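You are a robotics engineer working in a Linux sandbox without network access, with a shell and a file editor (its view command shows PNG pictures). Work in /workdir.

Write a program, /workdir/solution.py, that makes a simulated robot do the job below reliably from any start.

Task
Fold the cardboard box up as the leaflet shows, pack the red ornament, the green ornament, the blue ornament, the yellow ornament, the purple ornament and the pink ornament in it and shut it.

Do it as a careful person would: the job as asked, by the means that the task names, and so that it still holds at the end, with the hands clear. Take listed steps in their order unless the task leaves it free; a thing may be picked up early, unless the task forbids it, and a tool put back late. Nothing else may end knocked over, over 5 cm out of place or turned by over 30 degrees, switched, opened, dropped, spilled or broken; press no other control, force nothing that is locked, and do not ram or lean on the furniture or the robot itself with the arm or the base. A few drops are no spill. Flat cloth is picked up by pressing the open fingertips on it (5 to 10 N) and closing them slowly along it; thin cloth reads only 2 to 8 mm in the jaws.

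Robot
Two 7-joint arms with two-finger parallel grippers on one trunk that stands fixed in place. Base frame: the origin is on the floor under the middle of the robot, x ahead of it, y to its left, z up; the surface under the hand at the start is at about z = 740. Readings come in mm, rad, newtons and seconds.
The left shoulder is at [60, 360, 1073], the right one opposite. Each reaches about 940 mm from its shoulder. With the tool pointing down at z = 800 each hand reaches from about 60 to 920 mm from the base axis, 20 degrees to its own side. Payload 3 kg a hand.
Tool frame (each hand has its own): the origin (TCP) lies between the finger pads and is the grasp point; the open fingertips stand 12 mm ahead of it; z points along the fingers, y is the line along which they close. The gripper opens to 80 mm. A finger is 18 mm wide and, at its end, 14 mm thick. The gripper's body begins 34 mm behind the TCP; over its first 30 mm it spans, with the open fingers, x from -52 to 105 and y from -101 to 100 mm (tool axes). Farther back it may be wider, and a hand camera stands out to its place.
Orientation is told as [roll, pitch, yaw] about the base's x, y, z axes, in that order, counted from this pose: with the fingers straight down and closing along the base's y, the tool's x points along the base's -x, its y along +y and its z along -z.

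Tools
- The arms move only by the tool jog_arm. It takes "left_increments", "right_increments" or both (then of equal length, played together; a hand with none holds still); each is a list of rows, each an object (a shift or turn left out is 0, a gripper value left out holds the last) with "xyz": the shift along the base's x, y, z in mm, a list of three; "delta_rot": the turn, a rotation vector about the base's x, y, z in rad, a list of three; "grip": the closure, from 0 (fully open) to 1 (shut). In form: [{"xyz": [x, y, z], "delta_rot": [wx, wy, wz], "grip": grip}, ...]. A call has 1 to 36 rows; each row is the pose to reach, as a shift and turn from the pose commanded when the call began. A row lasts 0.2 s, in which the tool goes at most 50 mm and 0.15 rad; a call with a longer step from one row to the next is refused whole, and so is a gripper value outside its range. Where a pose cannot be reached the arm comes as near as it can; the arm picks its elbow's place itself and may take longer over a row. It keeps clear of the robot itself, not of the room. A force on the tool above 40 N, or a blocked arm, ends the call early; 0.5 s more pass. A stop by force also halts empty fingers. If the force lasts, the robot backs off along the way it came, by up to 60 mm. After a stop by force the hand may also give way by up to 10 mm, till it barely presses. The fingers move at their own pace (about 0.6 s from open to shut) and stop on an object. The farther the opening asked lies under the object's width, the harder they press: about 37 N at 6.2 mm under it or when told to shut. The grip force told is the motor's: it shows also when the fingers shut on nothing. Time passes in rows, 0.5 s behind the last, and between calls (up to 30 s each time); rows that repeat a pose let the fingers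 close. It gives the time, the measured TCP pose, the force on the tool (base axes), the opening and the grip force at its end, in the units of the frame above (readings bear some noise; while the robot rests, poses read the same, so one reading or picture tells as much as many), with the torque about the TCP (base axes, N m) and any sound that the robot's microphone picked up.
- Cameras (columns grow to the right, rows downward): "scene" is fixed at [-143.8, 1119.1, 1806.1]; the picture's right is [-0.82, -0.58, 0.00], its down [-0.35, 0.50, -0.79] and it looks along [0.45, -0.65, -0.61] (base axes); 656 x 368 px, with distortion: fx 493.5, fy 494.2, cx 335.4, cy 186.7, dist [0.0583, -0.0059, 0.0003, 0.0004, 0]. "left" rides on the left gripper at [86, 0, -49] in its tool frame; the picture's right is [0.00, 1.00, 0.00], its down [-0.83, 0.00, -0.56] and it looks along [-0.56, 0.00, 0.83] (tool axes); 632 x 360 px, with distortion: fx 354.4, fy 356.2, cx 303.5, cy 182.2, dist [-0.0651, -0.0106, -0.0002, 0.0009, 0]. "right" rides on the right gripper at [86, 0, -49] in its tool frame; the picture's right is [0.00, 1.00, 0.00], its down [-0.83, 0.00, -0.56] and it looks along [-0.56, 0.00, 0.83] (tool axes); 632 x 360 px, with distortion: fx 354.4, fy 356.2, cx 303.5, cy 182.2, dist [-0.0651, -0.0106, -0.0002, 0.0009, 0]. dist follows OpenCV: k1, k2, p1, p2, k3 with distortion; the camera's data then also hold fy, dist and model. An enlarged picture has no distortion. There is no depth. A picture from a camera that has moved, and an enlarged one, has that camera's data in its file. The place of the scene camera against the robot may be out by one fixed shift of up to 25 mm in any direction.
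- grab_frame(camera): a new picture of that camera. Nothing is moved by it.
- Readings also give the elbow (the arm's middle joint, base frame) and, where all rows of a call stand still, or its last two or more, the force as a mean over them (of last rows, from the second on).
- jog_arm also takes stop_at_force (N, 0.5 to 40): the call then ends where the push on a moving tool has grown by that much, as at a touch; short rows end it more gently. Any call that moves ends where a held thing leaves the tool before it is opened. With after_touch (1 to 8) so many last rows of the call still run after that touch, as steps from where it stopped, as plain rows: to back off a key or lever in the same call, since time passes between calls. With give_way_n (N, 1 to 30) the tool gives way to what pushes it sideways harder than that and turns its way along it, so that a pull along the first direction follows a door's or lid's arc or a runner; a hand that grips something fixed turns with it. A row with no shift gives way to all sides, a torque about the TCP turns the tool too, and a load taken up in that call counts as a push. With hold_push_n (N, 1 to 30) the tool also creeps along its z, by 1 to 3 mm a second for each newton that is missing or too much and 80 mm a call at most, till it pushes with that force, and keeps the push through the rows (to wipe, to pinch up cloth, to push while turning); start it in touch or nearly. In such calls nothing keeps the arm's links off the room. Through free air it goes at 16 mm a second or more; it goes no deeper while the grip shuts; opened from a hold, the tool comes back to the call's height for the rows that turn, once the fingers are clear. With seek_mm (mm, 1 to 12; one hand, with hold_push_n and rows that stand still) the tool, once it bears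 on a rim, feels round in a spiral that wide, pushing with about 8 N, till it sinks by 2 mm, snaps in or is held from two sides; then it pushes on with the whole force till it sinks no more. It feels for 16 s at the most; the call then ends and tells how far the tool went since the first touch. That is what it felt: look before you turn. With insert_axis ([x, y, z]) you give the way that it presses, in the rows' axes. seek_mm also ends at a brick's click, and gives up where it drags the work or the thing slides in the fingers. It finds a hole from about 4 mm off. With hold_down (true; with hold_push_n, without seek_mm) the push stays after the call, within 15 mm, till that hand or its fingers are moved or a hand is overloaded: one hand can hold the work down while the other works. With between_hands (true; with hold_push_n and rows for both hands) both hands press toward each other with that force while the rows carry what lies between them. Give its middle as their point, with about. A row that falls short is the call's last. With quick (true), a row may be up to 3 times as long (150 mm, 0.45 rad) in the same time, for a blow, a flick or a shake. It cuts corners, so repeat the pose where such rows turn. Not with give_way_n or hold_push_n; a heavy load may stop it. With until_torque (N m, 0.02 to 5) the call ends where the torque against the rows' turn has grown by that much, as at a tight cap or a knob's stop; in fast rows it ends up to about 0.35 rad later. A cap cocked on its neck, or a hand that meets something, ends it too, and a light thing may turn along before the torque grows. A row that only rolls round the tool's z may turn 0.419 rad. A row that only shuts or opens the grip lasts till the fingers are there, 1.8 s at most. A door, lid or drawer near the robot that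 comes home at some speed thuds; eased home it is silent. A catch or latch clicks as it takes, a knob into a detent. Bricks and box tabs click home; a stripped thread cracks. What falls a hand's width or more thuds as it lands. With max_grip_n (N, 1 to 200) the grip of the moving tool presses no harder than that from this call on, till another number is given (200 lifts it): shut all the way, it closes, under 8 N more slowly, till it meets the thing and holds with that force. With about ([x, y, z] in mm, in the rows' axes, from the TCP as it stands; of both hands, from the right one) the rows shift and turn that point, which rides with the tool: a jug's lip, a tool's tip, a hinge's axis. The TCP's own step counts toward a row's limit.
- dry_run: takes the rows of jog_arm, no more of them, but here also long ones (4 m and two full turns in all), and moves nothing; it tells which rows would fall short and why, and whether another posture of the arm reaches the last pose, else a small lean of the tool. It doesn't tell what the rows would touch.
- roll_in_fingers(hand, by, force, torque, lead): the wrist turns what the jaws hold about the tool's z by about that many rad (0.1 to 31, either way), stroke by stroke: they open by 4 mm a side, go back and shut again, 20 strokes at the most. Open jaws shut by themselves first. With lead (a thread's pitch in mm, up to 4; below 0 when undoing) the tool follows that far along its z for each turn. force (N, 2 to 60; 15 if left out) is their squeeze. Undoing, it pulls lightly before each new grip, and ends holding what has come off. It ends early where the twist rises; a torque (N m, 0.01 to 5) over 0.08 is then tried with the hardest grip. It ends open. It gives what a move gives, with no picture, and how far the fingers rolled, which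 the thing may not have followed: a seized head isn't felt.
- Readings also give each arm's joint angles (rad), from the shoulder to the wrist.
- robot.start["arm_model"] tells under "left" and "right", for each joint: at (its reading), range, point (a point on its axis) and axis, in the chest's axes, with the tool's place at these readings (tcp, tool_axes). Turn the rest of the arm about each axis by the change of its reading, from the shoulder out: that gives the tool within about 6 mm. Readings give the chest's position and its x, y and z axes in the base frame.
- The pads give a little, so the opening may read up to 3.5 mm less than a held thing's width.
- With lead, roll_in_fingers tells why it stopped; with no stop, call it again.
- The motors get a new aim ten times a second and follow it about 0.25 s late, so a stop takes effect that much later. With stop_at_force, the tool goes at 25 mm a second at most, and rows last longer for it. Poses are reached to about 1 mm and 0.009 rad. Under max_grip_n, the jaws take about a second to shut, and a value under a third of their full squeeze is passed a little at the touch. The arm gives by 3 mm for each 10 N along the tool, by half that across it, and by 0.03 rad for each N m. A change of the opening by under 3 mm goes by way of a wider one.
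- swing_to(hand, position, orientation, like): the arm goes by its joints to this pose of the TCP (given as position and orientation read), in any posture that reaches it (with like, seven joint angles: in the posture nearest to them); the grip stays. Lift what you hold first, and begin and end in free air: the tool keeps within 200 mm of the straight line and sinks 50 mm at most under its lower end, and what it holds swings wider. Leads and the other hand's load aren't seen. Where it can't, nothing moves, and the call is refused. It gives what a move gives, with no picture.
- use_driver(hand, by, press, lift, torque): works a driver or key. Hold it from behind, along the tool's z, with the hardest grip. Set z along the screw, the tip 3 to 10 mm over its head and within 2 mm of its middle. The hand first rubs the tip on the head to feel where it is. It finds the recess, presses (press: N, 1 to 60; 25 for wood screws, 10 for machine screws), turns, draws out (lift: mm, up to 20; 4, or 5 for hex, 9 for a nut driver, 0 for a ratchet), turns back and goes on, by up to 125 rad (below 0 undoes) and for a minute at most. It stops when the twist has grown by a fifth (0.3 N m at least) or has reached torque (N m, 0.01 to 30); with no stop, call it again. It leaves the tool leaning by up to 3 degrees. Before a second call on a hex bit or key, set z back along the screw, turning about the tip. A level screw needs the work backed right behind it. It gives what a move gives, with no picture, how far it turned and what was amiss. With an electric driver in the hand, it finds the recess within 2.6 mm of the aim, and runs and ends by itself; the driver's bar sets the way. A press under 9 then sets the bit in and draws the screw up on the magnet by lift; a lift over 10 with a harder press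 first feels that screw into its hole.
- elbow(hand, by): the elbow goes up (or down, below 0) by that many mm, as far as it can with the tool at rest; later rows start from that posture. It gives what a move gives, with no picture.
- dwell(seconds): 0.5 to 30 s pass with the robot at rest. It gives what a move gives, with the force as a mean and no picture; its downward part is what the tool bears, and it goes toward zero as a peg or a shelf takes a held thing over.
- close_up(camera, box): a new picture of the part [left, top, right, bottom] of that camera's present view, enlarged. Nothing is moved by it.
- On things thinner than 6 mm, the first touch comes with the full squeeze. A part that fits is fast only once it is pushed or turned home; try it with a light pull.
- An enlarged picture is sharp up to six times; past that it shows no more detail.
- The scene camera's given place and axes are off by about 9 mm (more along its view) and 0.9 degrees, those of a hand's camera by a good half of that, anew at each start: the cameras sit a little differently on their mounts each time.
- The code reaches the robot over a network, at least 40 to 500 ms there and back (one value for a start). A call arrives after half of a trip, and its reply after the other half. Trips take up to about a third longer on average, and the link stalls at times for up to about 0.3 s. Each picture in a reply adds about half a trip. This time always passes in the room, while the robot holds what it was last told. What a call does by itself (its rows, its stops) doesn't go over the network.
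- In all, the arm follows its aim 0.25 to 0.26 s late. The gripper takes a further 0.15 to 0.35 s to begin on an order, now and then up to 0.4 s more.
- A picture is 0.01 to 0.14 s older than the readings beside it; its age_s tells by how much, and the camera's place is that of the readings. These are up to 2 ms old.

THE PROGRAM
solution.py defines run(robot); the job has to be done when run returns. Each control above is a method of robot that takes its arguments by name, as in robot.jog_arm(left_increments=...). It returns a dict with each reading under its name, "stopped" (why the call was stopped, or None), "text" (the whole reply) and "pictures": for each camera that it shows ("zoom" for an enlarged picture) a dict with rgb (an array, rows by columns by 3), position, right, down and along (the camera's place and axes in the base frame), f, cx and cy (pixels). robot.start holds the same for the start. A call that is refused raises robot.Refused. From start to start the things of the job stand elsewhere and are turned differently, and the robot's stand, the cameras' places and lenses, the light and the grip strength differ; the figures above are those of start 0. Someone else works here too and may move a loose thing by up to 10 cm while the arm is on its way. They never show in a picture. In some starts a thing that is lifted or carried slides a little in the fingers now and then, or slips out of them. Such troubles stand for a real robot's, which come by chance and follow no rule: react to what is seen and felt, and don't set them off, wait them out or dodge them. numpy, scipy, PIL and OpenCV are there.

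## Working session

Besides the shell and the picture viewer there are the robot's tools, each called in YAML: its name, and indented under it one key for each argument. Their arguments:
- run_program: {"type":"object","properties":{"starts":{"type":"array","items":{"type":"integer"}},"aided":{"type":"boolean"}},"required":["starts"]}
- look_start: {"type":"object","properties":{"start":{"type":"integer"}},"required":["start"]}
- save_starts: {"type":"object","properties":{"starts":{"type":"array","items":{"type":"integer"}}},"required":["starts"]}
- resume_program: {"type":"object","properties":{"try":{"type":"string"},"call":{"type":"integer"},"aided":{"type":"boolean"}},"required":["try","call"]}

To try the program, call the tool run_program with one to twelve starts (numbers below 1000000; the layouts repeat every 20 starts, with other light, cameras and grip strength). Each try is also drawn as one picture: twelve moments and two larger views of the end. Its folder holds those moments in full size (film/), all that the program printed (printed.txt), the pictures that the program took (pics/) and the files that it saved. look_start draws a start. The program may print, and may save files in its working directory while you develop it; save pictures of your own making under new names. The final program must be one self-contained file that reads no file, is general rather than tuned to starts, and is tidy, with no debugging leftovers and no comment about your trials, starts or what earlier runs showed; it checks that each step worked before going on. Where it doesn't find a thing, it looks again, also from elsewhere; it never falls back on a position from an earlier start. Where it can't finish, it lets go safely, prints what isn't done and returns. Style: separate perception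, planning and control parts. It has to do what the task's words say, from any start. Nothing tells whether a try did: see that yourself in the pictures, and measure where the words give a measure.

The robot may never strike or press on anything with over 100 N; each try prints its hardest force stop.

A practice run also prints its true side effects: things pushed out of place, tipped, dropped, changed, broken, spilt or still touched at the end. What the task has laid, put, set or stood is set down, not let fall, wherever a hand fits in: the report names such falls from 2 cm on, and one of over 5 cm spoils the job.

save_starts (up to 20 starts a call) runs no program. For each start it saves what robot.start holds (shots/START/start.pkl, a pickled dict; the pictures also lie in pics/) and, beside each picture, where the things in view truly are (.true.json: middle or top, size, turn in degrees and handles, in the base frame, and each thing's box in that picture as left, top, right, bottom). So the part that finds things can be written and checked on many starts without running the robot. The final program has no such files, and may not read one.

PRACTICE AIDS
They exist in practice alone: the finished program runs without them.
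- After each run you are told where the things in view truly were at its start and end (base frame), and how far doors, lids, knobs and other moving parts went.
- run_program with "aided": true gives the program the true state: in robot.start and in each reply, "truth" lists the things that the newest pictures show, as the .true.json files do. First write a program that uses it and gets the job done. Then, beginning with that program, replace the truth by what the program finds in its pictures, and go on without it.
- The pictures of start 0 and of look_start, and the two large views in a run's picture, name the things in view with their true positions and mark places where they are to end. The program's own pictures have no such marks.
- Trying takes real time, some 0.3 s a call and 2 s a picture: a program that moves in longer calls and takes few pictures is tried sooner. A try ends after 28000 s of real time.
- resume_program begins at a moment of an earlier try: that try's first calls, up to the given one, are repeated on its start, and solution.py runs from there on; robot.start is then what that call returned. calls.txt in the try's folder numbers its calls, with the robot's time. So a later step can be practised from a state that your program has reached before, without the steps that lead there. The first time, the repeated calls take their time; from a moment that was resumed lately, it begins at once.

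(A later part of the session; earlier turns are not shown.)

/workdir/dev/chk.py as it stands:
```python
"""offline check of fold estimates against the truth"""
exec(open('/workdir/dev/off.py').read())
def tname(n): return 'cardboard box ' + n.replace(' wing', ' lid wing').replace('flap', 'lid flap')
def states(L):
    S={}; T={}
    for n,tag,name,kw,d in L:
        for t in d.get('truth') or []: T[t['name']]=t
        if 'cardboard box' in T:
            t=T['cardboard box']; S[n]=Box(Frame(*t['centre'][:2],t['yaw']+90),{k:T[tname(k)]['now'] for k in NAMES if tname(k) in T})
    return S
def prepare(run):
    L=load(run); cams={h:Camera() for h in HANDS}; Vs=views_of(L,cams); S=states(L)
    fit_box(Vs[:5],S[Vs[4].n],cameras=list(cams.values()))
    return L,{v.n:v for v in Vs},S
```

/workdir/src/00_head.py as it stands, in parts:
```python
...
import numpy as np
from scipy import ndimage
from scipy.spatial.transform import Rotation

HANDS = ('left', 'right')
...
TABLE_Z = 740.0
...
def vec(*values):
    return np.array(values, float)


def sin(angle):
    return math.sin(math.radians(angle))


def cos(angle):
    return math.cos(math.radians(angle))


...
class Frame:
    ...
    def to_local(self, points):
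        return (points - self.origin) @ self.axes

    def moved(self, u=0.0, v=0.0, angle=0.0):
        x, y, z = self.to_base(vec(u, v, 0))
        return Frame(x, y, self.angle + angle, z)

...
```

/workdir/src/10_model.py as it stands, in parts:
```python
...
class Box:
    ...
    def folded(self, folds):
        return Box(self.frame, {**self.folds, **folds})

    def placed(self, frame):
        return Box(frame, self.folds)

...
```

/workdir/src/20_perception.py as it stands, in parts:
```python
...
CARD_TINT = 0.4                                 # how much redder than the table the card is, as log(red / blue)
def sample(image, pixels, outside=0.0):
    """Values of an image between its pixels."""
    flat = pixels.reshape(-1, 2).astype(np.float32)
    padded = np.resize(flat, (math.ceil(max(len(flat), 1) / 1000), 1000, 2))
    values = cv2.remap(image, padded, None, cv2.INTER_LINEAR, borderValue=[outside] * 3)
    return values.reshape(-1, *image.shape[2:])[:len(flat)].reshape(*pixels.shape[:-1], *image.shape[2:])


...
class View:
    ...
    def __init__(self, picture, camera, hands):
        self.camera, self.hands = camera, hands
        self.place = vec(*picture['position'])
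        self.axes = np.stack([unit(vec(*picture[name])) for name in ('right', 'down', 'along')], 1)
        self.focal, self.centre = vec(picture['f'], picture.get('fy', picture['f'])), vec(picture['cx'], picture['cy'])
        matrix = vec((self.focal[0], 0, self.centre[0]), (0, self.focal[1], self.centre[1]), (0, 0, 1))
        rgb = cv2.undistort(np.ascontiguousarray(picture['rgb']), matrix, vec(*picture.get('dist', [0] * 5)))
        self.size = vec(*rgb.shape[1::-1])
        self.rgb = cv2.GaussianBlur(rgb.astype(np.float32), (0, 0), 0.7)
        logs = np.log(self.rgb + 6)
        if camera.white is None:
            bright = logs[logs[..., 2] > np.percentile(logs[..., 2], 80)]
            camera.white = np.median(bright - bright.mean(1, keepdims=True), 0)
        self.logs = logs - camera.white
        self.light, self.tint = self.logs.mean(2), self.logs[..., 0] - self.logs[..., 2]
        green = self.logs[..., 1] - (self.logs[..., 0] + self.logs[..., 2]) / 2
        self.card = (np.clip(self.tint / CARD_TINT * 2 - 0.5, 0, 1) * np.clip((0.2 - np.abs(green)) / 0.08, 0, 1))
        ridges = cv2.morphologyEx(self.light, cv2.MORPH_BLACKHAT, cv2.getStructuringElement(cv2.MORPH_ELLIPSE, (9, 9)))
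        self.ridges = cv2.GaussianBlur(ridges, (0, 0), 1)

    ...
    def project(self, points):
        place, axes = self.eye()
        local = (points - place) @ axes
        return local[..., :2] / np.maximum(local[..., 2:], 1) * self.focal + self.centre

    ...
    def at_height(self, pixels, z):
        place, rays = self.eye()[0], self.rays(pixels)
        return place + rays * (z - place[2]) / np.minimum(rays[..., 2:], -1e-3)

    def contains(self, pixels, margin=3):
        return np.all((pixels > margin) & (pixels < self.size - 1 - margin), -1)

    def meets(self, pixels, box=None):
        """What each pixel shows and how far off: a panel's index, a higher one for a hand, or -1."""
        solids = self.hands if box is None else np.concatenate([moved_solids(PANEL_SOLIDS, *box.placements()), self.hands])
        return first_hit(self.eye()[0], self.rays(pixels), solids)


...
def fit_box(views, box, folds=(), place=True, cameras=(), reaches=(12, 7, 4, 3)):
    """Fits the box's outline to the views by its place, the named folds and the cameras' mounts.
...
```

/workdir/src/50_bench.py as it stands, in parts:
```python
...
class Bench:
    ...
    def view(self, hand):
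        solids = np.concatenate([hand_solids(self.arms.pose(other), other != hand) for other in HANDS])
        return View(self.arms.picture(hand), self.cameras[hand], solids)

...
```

View /workdir/m.png

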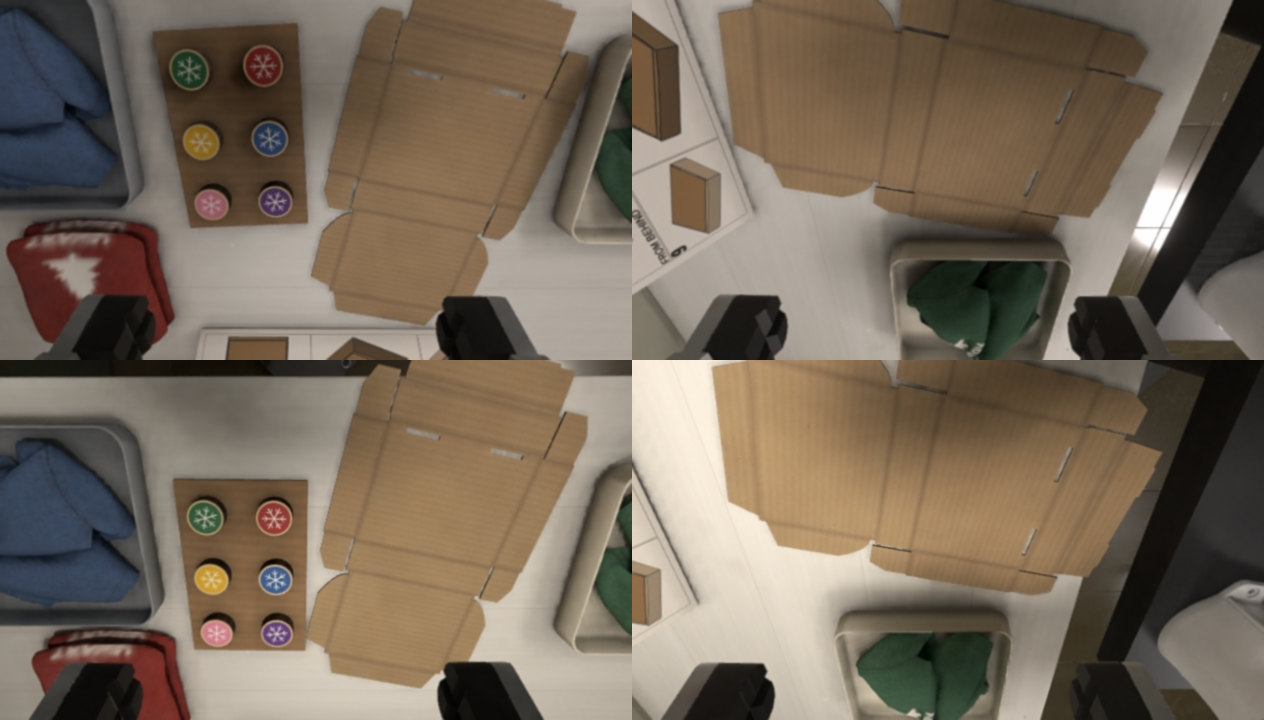

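```bash
cd /workdir && python3 - <<'E'
s=open('src/20_perception.py').read()
s=s.replace("""        green = self.logs[..., 1] - (self.logs[..., 0] + self.logs[..., 2]) / 2
        self.card = (np.clip(self.tint / CARD_TINT * 2 - 0.5, 0, 1) * np.clip((0.2 - np.abs(green)) / 0.08, 0, 1))
""","""        green = 2 * self.logs[..., 1] - self.logs[..., 0] - self.logs[..., 2]
        self.chroma = np.dstack([self.tint, green])
        self.card = np.clip(self.tint / CARD_TINT * 2 - 0.5, 0, 1) * np.clip((0.4 - np.abs(green)) / 0.16, 0, 1)
""")
open('src/20_perception.py','w').write(s)
s=open('src/00_head.py').read()
s=s.replace("from scipy import ndimage\n","from scipy import ndimage\nfrom scipy.optimize import least_squares\n")
open('src/00_head.py','w').write(s)
E
cat > src/24_ornaments.py <<'E'


# ---- The ornaments: wooden discs with a coloured face inside a pale rim

COLOURS = {'red': (0.85, -0.6), 'green': (0.03, 0.62), 'blue': (-0.5, -0.1), 'yellow': (1.0, 0.6),
           'purple': (-0.1, -0.56), 'pink': (0.3, -0.38)}
PLAIN = ((0, 0), (0.25, 0.06), (0.45, 0.08), (0.7, 0.12), (1.0, 0.14))      # white, pale wood and card
FACE_RADIUS = 18.5


def colour_mask(view, colour):
    shades = vec(*COLOURS.values(), *PLAIN).astype(np.float32)
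    nearest = np.sum((view.chroma[..., None, :] - shades) ** 2, -1).argmin(-1)
    return ((nearest == list(COLOURS).index(colour)) & (view.light > 3.1)).astype(np.uint8)


def fit_face(view, colour, centre):
    """Fits a level circle to the face's outline.  Returns its centre and the share of the outline that fits."""
    ring = vec(*[(cos(a), sin(a), 0) for a in range(0, 360, 6)])
    contrast = vec(*COLOURS[colour]) - PLAIN[1]
    strength = ((view.chroma - PLAIN[1]) @ contrast / (contrast @ contrast)).astype(np.float32)
    height, found = centre[2], 0.0
    for reach in (7, 3):
        radii = FACE_RADIUS + np.arange(-reach, reach, 0.25)
        pixels = view.project(centre + radii[:, None] * ring[:, None])
        values = np.clip(sample(strength, pixels, np.nan), 0, 1)
        fall = np.nan_to_num(values[:, :-6] - values[:, 6:]) * np.linspace(1, 1.3, len(radii) - 6)
        edge = pixels[np.arange(len(ring)), fall.argmax(1) + 3][fall.max(1) > 0.35]
        if len(edge) < 12:
            return centre, 0.0

        def misses(c):
            return np.append(np.linalg.norm(view.at_height(edge, c[2]) - c, axis=1) - FACE_RADIUS, (c[2] - height) / 12)

        fit = least_squares(misses, centre, loss='cauchy', f_scale=0.4)
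        centre, found = fit.x, np.sum(np.abs(fit.fun[:-1]) < 0.8) / len(ring)
    return centre, found


def find_ornament(view, colour):
    """The middle of the face of that colour, or None."""
    mask = colour_mask(view, colour)
    best, best_found = None, 0.45
    for contour in cv2.findContours(cv2.morphologyEx(mask, cv2.MORPH_CLOSE, np.ones((3, 3))), cv2.RETR_EXTERNAL,
                                    cv2.CHAIN_APPROX_SIMPLE)[0]:
        hull = cv2.convexHull(contour)[:, 0]
        outline = view.at_height(hull.astype(float), TABLE_Z + 22)[:, :2].astype(np.float32)
        (x, y), radius = cv2.minEnclosingCircle(outline)
        if len(hull) < 5 or not 14 < radius < 26 or cv2.contourArea(outline) < 550:
            continue
        if mask[cv2.fillConvexPoly(np.zeros_like(mask), hull, 1) > 0].mean() < 0.45:
            continue
        centre, found = fit_face(view, colour, vec(x, y, TABLE_Z + 22))
        if found > best_found:
            best, best_found = centre, found
    return best
E
python3 - <<'E'
exec(open('/workdir/dev/chk.py').read())
E={}; miss=[]; t0=time.time()
for run in ['061_start%d'%k for k in range(10)]+['065_start5','065_start2']:
    L,Vs,S=prepare(run); T={t['name']:t for l in L for t in l[4].get('truth') or []}
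    for v in Vs.values():
        if v.n>45: continue
        for c in COLOURS:
            t=vec(*T[c+' ornament']['centre'][:2],762); p=find_ornament(v,c); a=np.linspace(0,6.28,30); px=v.project(t+19*np.c_[np.cos(a),np.sin(a),0*a])
            vis=v.contains(px).all() and (v.meets(px)[0]<0).all(); d=np.linalg.norm(t-v.place)
            if p is None:
                if vis: miss.append((run[-1],v.n,c,int(d)))
            elif np.linalg.norm(p-t)>25: print('FALSE',run,v.n,c,p,t)
            else:
                flat=v.at_height(v.project(p),762)
                E.setdefault((int(d//150),),[]).append(np.r_[p-t,(flat-t)[:2]])
                if d<200: print(c,int(d),p-t,flat-t)
for k in sorted(E): e=np.array(E[k]); print(k,len(e),e.mean(0),e.std(0))
print(miss,time.time()-t0)
L,Vs,S=prepare('065_start5')
for ns in ((10,11),(20,21),(30,31),(41,42),(52,),(70,),(113,),(134,),(170,)):
    b=S[ns[-1]]
    if ns[0]>149: b=b.folded({'back wall':43.9,'lid':2.4})
    out=[]
    for du,dv in ((0,0),(6,0),(0,6),(30,0),(-60,0),(0,40)):
        f,found=fit_box([Vs[n] for n in ns],b.placed(b.frame.moved(du,dv))); e=b.frame.to_local(f.frame.origin); out.append('%.0f,%.0f,%.1f f%.2f'%(e[0],e[1],f.frame.angle-b.frame.angle,found))
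    print(ns,' | '.join(out))
E
```

```text
FALSE 061_start0 3 red [457.08 -72.41 716.17] [434. -52. 762.]
FALSE 061_start0 3 green [ 454.56 -153.31  720.81] [ 434. -128.  762.]
FALSE 061_start0 3 pink [440.94 -58.36 747.79] [ 586. -128.  762.]
FALSE 061_start0 8 blue [506.77 -91.69 736.19] [510. -52. 762.]
FALSE 061_start0 8 purple [588.98 -83.59 741.68] [586. -52. 762.]
FALSE 061_start0 11 red [421.08 -85.93 732.78] [434. -52. 762.]
FALSE 061_start0 11 green [ 417.19 -180.72  724.25] [ 434. -128.  762.]
FALSE 061_start0 11 blue [503.01 -90.99 728.55] [510. -52. 762.]
FALSE 061_start0 11 purple [586.55 -81.21 737.22] [586. -52. 762.]
FALSE 061_start1 3 red [ 392.58 -110.84  716.85] [376. -87. 762.]
FALSE 061_start1 3 green [ 394.29 -190.8   721.85] [ 380. -163.  762.]
FALSE 061_start1 6 blue [457.6  -85.05 737.03] [452. -83. 762.]
FALSE 061_start1 6 purple [537.73 -81.31 738.5 ] [528. -79. 762.]
FALSE 061_start2 3 red [347.46 -70.31 719.  ] [334. -52. 762.]
FALSE 061_start2 3 green [ 347.14 -153.25  719.93] [ 334. -128.  762.]
FALSE 061_start2 3 blue [431.69 -71.35 717.58] [410. -52. 762.]
FALSE 061_start2 3 purple [512.33 -69.2  722.26] [486. -52. 762.]
FALSE 061_start2 3 pink [339.46 -58.04 747.28] [ 486. -128.  762.]
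FALSE 061_start2 5 purple [504.76 -80.35 730.12] [486. -52. 762.]
FALSE 061_start2 6 blue [420.05 -52.3  735.96] [410. -52. 762.]
FALSE 061_start2 6 yellow [ 419.31 -132.79  737.47] [ 410. -128.  762.]
FALSE 061_start2 6 purple [498.73 -52.22 739.98] [486. -52. 762.]
FALSE 061_start2 11 red [323.51 -87.23 728.74] [334. -52. 762.]
FALSE 061_start3 3 green [ 445.35 -151.01  716.34] [ 423. -124.  762.]
FALSE 061_start3 3 pink [432.95 -56.07 743.12] [ 575. -124.  762.]
FALSE 061_start3 11 purple [574.24 -83.42 731.76] [575. -48. 762.]
FALSE 061_start4 3 red [377.57 -55.63 724.83] [364. -40. 762.]
FALSE 061_start4 3 green [ 385.31 -135.26  728.85] [ 372. -116.  762.]
FALSE 061_start4 3 blue [458.63 -45.88 726.51] [439. -32. 762.]
FALSE 061_start4 3 purple [537.03 -35.04 731.11] [515. -23. 762.]
FALSE 061_start4 5 purple [530.99 -45.79 736.64] [515. -23. 762.]
FALSE 061_start4 6 yellow [ 458.07 -112.24  739.23] [ 448. -107.  762.]
FALSE 061_start4 8 red [359.66 -71.07 741.14] [364. -40. 762.]
FALSE 061_start4 8 blue [441.03 -65.14 739.38] [439. -32. 762.]
FALSE 061_start4 8 purple [521.2  -49.87 743.86] [515. -23. 762.]
FALSE 061_start4 11 red [356.63 -71.06 734.9 ] [364. -40. 762.]
FALSE 061_start4 11 green [ 364.33 -159.96  729.69] [ 372. -116.  762.]
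FALSE 061_start4 11 blue [438.25 -63.59 733.93] [439. -32. 762.]
FALSE 061_start4 11 purple [519.36 -49.41 738.6 ] [515. -23. 762.]
FALSE 061_start5 3 red [485.65 -48.69 720.49] [462. -34. 762.]
FALSE 061_start5 3 green [ 476.11 -130.4   722.1 ] [ 454. -109.  762.]
FALSE 061_start5 3 blue [566.67 -56.53 722.51] [538. -41. 762.]
FALSE 061_start5 3 pink [468.56 -37.38 751.06] [ 606. -125.  762.]
FALSE 061_start5 8 blue [530.26 -77.4  737.53] [538. -41. 762.]
FALSE 061_start5 8 purple [612.84 -79.01 741.98] [613. -49. 762.]
FALSE 061_start5 11 red [446.15 -61.76 736.11] [462. -34. 762.]
FALSE 061_start5 11 blue [527.55 -70.92 735.52] [538. -41. 762.]
FALSE 061_start5 11 purple [609.75 -75.8  738.49] [613. -49. 762.]
FALSE 061_start6 3 red [414.86 -58.07 733.23] [403. -45. 762.]
FALSE 061_start6 3 green [ 411.15 -134.99  739.54] [ 402. -121.  762.]
FALSE 061_start6 3 blue [496.09 -59.27 732.57] [479. -46. 762.]
FALSE 061_start6 3 yellow [ 493.4  -138.55  735.15] [ 479. -122.  762.]
FALSE 061_start6 3 purple [575.45 -59.58 733.99] [555. -47. 762.]
FALSE 061_start6 3 pink [ 569.68 -136.39  740.33] [ 554. -123.  762.]
FALSE 061_start6 5 blue [490.41 -68.84 737.6 ] [479. -46. 762.]
FALSE 061_start6 5 purple [568.15 -66.26 741.42] [555. -47. 762.]
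FALSE 061_start6 6 blue [491.3  -48.79 737.64] [479. -46. 762.]
FALSE 061_start6 6 yellow [ 489.64 -129.36  739.11] [ 479. -122.  762.]
FALSE 061_start6 6 purple [570.32 -49.66 739.93] [555. -47. 762.]
FALSE 061_start6 8 red [400.93 -67.96 747.21] [403. -45. 762.]
FALSE 061_start6 8 blue [482.09 -74.21 743.78] [479. -46. 762.]
FALSE 061_start6 8 purple [561.01 -69.33 747.94] [555. -47. 762.]
FALSE 061_start6 11 red [399.2  -64.13 745.32] [403. -45. 762.]
FALSE 061_start6 11 green [ 397.39 -152.27  739.  ] [ 402. -121.  762.]
FALSE 061_start6 11 blue [479.43 -69.49 741.55] [479. -46. 762.]
FALSE 061_start6 11 yellow [ 478.21 -148.06  742.95] [ 479. -122.  762.]
FALSE 061_start7 3 red [426.35 -59.14 725.94] [410. -44. 762.]
FALSE 061_start7 3 green [ 432.99 -136.99  732.21] [ 419. -119.  762.]
FALSE 061_start7 3 blue [506.88 -48.88 727.83] [485. -35. 762.]
FALSE 061_start7 3 purple [587.49 -39.14 728.05] [561. -26. 762.]
FALSE 061_start7 5 blue [495.96 -58.4  734.31] [485. -35. 762.]
FALSE 061_start7 5 purple [573.8  -45.01 738.87] [561. -26. 762.]
FALSE 061_start7 6 red [414.38 -44.53 733.77] [410. -44. 762.]
FALSE 061_start7 6 blue [495.48 -35.22 732.97] [485. -35. 762.]
FALSE 061_start7 6 yellow [ 503.97 -115.59  735.32] [ 494. -110.  762.]
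FALSE 061_start7 6 purple [574.54 -25.71 736.49] [561. -26. 762.]
FALSE 061_start7 8 red [404.91 -67.72 745.77] [410. -44. 762.]
FALSE 061_start7 8 blue [485.   -64.94 741.42] [485. -35. 762.]
FALSE 061_start7 8 purple [565.04 -49.6  745.56] [561. -26. 762.]
FALSE 061_start7 11 red [402.07 -67.15 741.43] [410. -44. 762.]
FALSE 061_start7 11 green [ 409.38 -156.44  734.73] [ 419. -119.  762.]
FALSE 061_start7 11 blue [481.75 -64.03 735.61] [485. -35. 762.]
FALSE 061_start7 11 yellow [ 491.83 -137.84  741.67] [ 494. -110.  762.]
FALSE 061_start7 11 purple [562.62 -48.26 741.74] [561. -26. 762.]
FALSE 061_start8 3 red [ 438.17 -106.86  724.67] [421. -87. 762.]
FALSE 061_start8 3 green [ 432.57 -185.78  729.44] [ 418. -163.  762.]
FALSE 061_start8 3 blue [ 519.81 -109.82  725.57] [497. -90. 762.]
FALSE 061_start8 3 yellow [ 513.26 -188.25  730.49] [ 494. -166.  762.]
FALSE 061_start8 5 purple [ 591.87 -120.25  734.58] [573. -93. 762.]
FALSE 061_start8 6 red [428.62 -89.65 737.76] [421. -87. 762.]
FALSE 061_start8 6 blue [508.78 -92.96 738.31] [497. -90. 762.]
FALSE 061_start8 6 yellow [ 505.15 -173.24  739.23] [ 494. -166.  762.]
FALSE 061_start8 8 red [ 418.87 -118.48  742.57] [421. -87. 762.]
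FALSE 061_start8 8 blue [ 501.07 -125.36  740.16] [497. -90. 762.]
FALSE 061_start8 8 purple [ 582.07 -124.88  742.77] [573. -93. 762.]
FALSE 061_start8 11 red [ 416.03 -115.34  738.39] [421. -87. 762.]
FALSE 061_start8 11 green [ 411.49 -207.13  731.  ] [ 418. -163.  762.]
FALSE 061_start8 11 blue [ 497.83 -122.06  735.84] [497. -90. 762.]
FALSE 061_start8 11 purple [ 578.47 -119.17  740.93] [573. -93. 762.]
FALSE 061_start9 3 red [435.34 -56.93 726.51] [419. -43. 762.]
FALSE 061_start9 3 green [ 432.4  -136.45  730.73] [ 418. -119.  762.]
FALSE 061_start9 3 blue [517.92 -58.36 725.7 ] [495. -44. 762.]
FALSE 061_start9 3 purple [600.02 -59.28 725.67] [571. -45. 762.]
FALSE 061_start9 5 purple [589.12 -70.09 733.35] [571. -45. 762.]
FALSE 061_start9 6 red [427.13 -43.63 728.67] [419. -43. 762.]
FALSE 061_start9 6 green [ 425.66 -125.66  730.49] [ 418. -119.  762.]
FALSE 061_start9 6 blue [508.77 -44.61 730.28] [495. -44. 762.]
FALSE 061_start9 6 yellow [ 505.91 -125.41  734.51] [ 494. -120.  762.]
FALSE 061_start9 6 purple [589.31 -45.49 732.45] [571. -45. 762.]
FALSE 061_start9 8 red [416.28 -70.24 743.68] [419. -43. 762.]
FALSE 061_start9 8 blue [497.6  -72.92 742.3 ] [495. -44. 762.]
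FALSE 061_start9 8 purple [578.8  -72.2  743.45] [571. -45. 762.]
FALSE 061_start9 11 red [413.76 -66.99 740.11] [419. -43. 762.]
FALSE 061_start9 11 green [ 411.29 -156.95  733.76] [ 418. -119.  762.]
FALSE 061_start9 11 blue [494.87 -70.88 737.64] [495. -44. 762.]
FALSE 061_start9 11 purple [575.95 -68.28 740.8 ] [571. -45. 762.]
FALSE 065_start5 2 red [486.29 -49.19 719.3 ] [462. -34. 762.]
FALSE 065_start5 2 green [ 476.25 -130.28  722.43] [ 454. -109.  762.]
FALSE 065_start5 2 blue [566.43 -56.16 723.21] [538. -41. 762.]
FALSE 065_start5 2 pink [468.24 -36.99 751.84] [ 606. -125.  762.]
FALSE 065_start5 7 blue [530.57 -77.92 737.33] [538. -41. 762.]
FALSE 065_start5 7 purple [613.18 -77.82 742.86] [613. -49. 762.]
blue 181 [-3.09  0.36 -3.77] [-0.14  0.5   0.  ]
FALSE 065_start5 17 blue [532.82 -75.99 738.98] [538. -41. 762.]
FALSE 065_start5 17 purple [614.68 -77.62 743.32] [613. -49. 762.]
FALSE 065_start5 27 blue [532.76 -74.71 739.38] [538. -41. 762.]
FALSE 065_start5 27 purple [614.57 -79.07 742.07] [613. -49. 762.]
blue 153 [-1.77  1.01 -3.95] [-0.31  0.59  0.  ]
purple 143 [ 0.4   1.09 -3.79] [-0.23  0.89  0.  ]
FALSE 065_start5 38 blue [533.4  -75.16 738.81] [538. -41. 762.]
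FALSE 065_start5 38 purple [615.16 -78.53 742.31] [613. -49. 762.]
blue 135 [-1.84  1.63 -2.8 ] [-0.65  1.03  0.  ]
FALSE 065_start2 2 red [348.04 -71.03 717.76] [334. -52. 762.]
FALSE 065_start2 2 green [ 347.51 -153.24  720.04] [ 334. -128.  762.]
FALSE 065_start2 2 blue [431.2  -70.54 719.13] [410. -52. 762.]
FALSE 065_start2 2 purple [511.26 -68.1  724.33] [486. -52. 762.]
FALSE 065_start2 2 pink [339.63 -58.26 747.09] [ 486. -128.  762.]
FALSE 065_start2 4 purple [506.51 -82.68 726.79] [486. -52. 762.]
FALSE 065_start2 5 red [339.12 -52.14 737.25] [334. -52. 762.]
FALSE 065_start2 5 blue [420.01 -52.06 736.3 ] [410. -52. 762.]
FALSE 065_start2 5 yellow [ 419.15 -132.22  738.97] [ 410. -128.  762.]
FALSE 065_start2 5 purple [498.97 -51.91 739.96] [486. -52. 762.]
FALSE 065_start2 7 purple [493.67 -87.83 736.72] [486. -52. 762.]
red 183 [-2.06  0.97 -3.16] [0.27 0.97 0.  ]
blue 149 [-1.49  1.09 -4.4 ] [-0.42  1.1   0.  ]
red 180 [-2.13  1.35 -3.56] [0.53 1.33 0.  ]
blue 146 [-1.41  1.44 -4.7 ] [-0.27  1.42  0.  ]
red 163 [-1.07  1.6  -2.05] [0.01 1.66 0.  ]
red 160 [-1.17  1.76 -3.17] [0.35 1.27 0.  ]
blue 143 [-0.01  2.08 -4.08] [-0.11  1.44  0.  ]
purple 163 [ 0.72  1.83 -1.99] [-0.33  1.53  0.  ]
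(0,) 5 [-0.87  1.47 -3.95 -0.34  1.18] [0.89 0.37 0.65 0.18 0.22]
(1,) 10 [-1.02  1.71 -5.26 -0.17  1.08] [1.61 0.82 3.56 0.45 0.37]
(2,) 38 [  4.82  -2.32 -18.     0.12   0.85] [2.87 1.62 4.9  0.81 0.58]
(3,) 6 [  9.25  -5.63 -15.49  -0.56   0.44] [3.09 5.07 1.83 0.64 0.85]
[('0', 3, 'blue', 561), ('0', 3, 'yellow', 591), ('0', 3, 'purple', 604), ('0', 8, 'red', 489), ('0', 11, 'yellow', 548), ('0', 11, 'pink', 545), ('1', 3, 'blue', 545), ('1', 3, 'yellow', 582), ('1', 3, 'purple', 581), ('1', 3, 'pink', 616), ('1', 8, 'blue', 490), ('1', 8, 'purple', 488), ('1', 11, 'red', 516), ('1', 11, 'green', 574), ('1', 11, 'blue', 498), ('1', 11, 'yellow', 557), ('1', 11, 'purple', 490), ('1', 11, 'pink', 551), ('2', 3, 'yellow', 548), ('2', 8, 'red', 481), ('2', 8, 'blue', 475), ('2', 8, 'purple', 482), ('2', 11, 'green', 553), ('2', 11, 'blue', 484), ('2', 11, 'yellow', 543), ('2', 11, 'purple', 484), ('2', 11, 'pink', 543), ('3', 3, 'red', 519), ('3', 3, 'blue', 554), ('3', 3, 'yellow', 584), ('3', 3, 'purple', 596), ('3', 8, 'red', 501), ('3', 8, 'blue', 488), ('3', 8, 'purple', 487), ('3', 11, 'blue', 496), ('3', 11, 'yellow', 555), ('3', 11, 'pink', 549), ('4', 3, 'yellow', 550), ('4', 3, 'pink', 582), ('4', 11, 'yellow', 540), ('4', 11, 'pink', 538), ('5', 3, 'yellow', 598), ('5', 3, 'purple', 622), ('5', 11, 'pink', 554), ('6', 11, 'pink', 556), ('7', 3, 'yellow', 577), ('7', 3, 'pink', 614), ('7', 11, 'pink', 522), ('8', 3, 'purple', 609), ('8', 3, 'pink', 640), ('8', 11, 'yellow', 561), ('8', 11, 'pink', 571), ('9', 3, 'yellow', 579), ('9', 3, 'pink', 620), ('9', 11, 'yellow', 545), ('9', 11, 'pink', 552), ('5', 2, 'yellow', 598), ('5', 2, 'purple', 621), ('2', 2, 'yellow', 548), ('2', 7, 'red', 480), ('2', 7, 'blue', 474), ('2', 22, 'red', 494), ('2', 22, 'blue', 487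), ('2', 22, 'purple', 491), ('2', 32, 'red', 494), ('2', 32, 'blue', 487), ('2', 32, 'purple', 491)] 43.59557223320007
(10, 11) 0,0,0.2 f0.94 | 0,0,0.2 f0.94 | 0,0,0.2 f0.94 | 15,0,0.3 f0.33 | -48,-0,0.3 f0.24 | -0,34,2.4 f0.10
(20, 21) -0,0,-0.1 f0.95 | -0,0,-0.1 f0.95 | -0,0,-0.1 f0.95 | 11,0,-0.0 f0.39 | -57,0,-0.1 f0.23 | -1,31,4.1 f0.09
(30, 31) -0,0,0.1 f0.95 | -0,0,0.1 f0.95 | -0,0,0.1 f0.95 | 5,0,0.2 f0.50 | -47,0,0.2 f0.26 | -2,34,2.2 f0.07
(41, 42) 0,1,0.2 f0.69 | 0,1,0.2 f0.69 | 0,1,0.2 f0.70 | 10,0,-0.1 f0.29 | -55,0,0.1 f0.16 | -1,41,4.4 f0.10
(52,) -0,2,0.2 f0.71 | -0,2,0.2 f0.72 | -0,2,0.2 f0.71 | 12,1,0.6 f0.24 | -44,-3,1.5 f0.13 | -0,40,0.0 f0.00
(70,) 1,-0,0.4 f0.94 | 1,-0,0.4 f0.94 | 0,-0,0.4 f0.94 | 22,-0,0.4 f0.42 | -45,-0,0.4 f0.18 | -0,40,0.0 f0.00
(113,) 0,-0,-0.3 f0.99 | 0,-0,-0.3 f0.99 | -0,-0,-0.4 f0.99 | 30,-1,-0.3 f0.29 | -53,-0,-0.2 f0.31 | 0,15,-0.4 f0.44
(134,) -1,2,0.2 f0.99 | -1,2,0.2 f0.99 | -1,2,0.2 f0.99 | 30,2,0.3 f0.30 | -60,2,-0.6 f0.39 | -1,8,0.1 f0.53
(170,) -1,-0,0.4 f1.00 | -1,-0,0.4 f1.00 | -1,9,0.3 f0.57 | 30,-0,0.4 f0.35 | -55,-1,0.6 f0.30 | -1,24,0.3 f0.51
```

```bash
cd /workdir && ls && wc -l src/*.py dev/*.py && cat mk2
```

```text
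__pycache__
dev
m.png
m2.png
mk
mk2
ortho.py
pics
runs
shots
solution.py
src
start0
    91 src/00_head.py
   131 src/10_model.py
   205 src/20_perception.py
    39 src/22_room.py
    56 src/24_ornaments.py
   369 src/30_planning.py
    98 src/40_arms.py
   105 src/50_bench.py
   167 src/60_job.py
    14 dev/chk.py
     8 dev/d1.py
    12 dev/d2.py
     5 dev/d3.py
    15 dev/e1.py
    29 dev/e10.py
     6 dev/e11.py
     9 dev/e12.py
     8 dev/e13.py
    11 dev/e14.py
     9 dev/e15.py
     7 dev/e16.py
     9 dev/e17.py
     5 dev/e18.py
     9 dev/e19.py
    23 dev/e2.py
     4 dev/e20.py
    14 dev/e21.py
    20 dev/e3.py
    17 dev/e4.py
    10 dev/e5.py
    19 dev/e6.py
     8 dev/e7.py
    29 dev/e8.py
    26 dev/e9.py
    43 dev/fake.py
    53 dev/geo.py
    37 dev/h.py
    31 dev/kin.py
   138 dev/lib.py
    35 dev/off.py
    23 dev/p1.py
    87 dev/s2.py
    75 dev/st.py
    25 dev/t.py
  2134 total
#!/bin/bash
# ./mk2            -> final solution.py ; ./mk2 dev/x.py -> dev build
cd /workdir
if [ $# = 0 ]; then cat src/[0-9]*.py > solution.py; else cat src/[0-9]*.py dev/h.py "$@" > solution.py; fi
python3 -m py_compile solution.py
051: body hit flap tip (must be <44 above fingertip). finger outer face probably tapers 14 -> 26 over 39 mm (packing pushed the walls)
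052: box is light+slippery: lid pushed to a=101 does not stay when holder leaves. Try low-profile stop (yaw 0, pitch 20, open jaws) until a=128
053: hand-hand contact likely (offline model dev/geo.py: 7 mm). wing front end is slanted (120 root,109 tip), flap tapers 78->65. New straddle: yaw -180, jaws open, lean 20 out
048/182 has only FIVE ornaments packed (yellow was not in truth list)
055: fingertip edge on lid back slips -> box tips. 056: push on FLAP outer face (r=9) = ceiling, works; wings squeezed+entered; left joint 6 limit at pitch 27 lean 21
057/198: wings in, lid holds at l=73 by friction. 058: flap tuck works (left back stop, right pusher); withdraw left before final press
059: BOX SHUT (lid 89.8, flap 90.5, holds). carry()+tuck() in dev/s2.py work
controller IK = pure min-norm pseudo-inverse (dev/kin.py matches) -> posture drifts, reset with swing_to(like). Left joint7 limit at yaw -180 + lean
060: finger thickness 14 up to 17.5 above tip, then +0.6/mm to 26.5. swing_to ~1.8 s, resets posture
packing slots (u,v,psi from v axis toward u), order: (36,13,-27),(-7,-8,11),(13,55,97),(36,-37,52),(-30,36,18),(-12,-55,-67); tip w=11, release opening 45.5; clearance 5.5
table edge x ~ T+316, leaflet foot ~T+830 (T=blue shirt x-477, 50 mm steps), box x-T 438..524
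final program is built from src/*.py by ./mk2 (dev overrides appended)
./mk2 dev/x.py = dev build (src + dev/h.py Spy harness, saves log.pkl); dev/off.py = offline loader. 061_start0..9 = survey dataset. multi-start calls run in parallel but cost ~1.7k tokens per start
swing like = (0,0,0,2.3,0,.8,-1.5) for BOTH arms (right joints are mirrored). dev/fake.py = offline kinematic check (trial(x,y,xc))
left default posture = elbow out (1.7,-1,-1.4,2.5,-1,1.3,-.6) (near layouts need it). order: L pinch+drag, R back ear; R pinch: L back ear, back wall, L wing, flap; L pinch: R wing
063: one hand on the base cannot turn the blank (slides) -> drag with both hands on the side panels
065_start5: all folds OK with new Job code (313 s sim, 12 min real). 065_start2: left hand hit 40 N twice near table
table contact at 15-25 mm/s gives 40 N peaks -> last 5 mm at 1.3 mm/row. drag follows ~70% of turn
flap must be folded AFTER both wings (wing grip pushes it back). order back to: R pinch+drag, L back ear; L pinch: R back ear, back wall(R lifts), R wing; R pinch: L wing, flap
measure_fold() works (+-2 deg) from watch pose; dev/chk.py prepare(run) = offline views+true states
```

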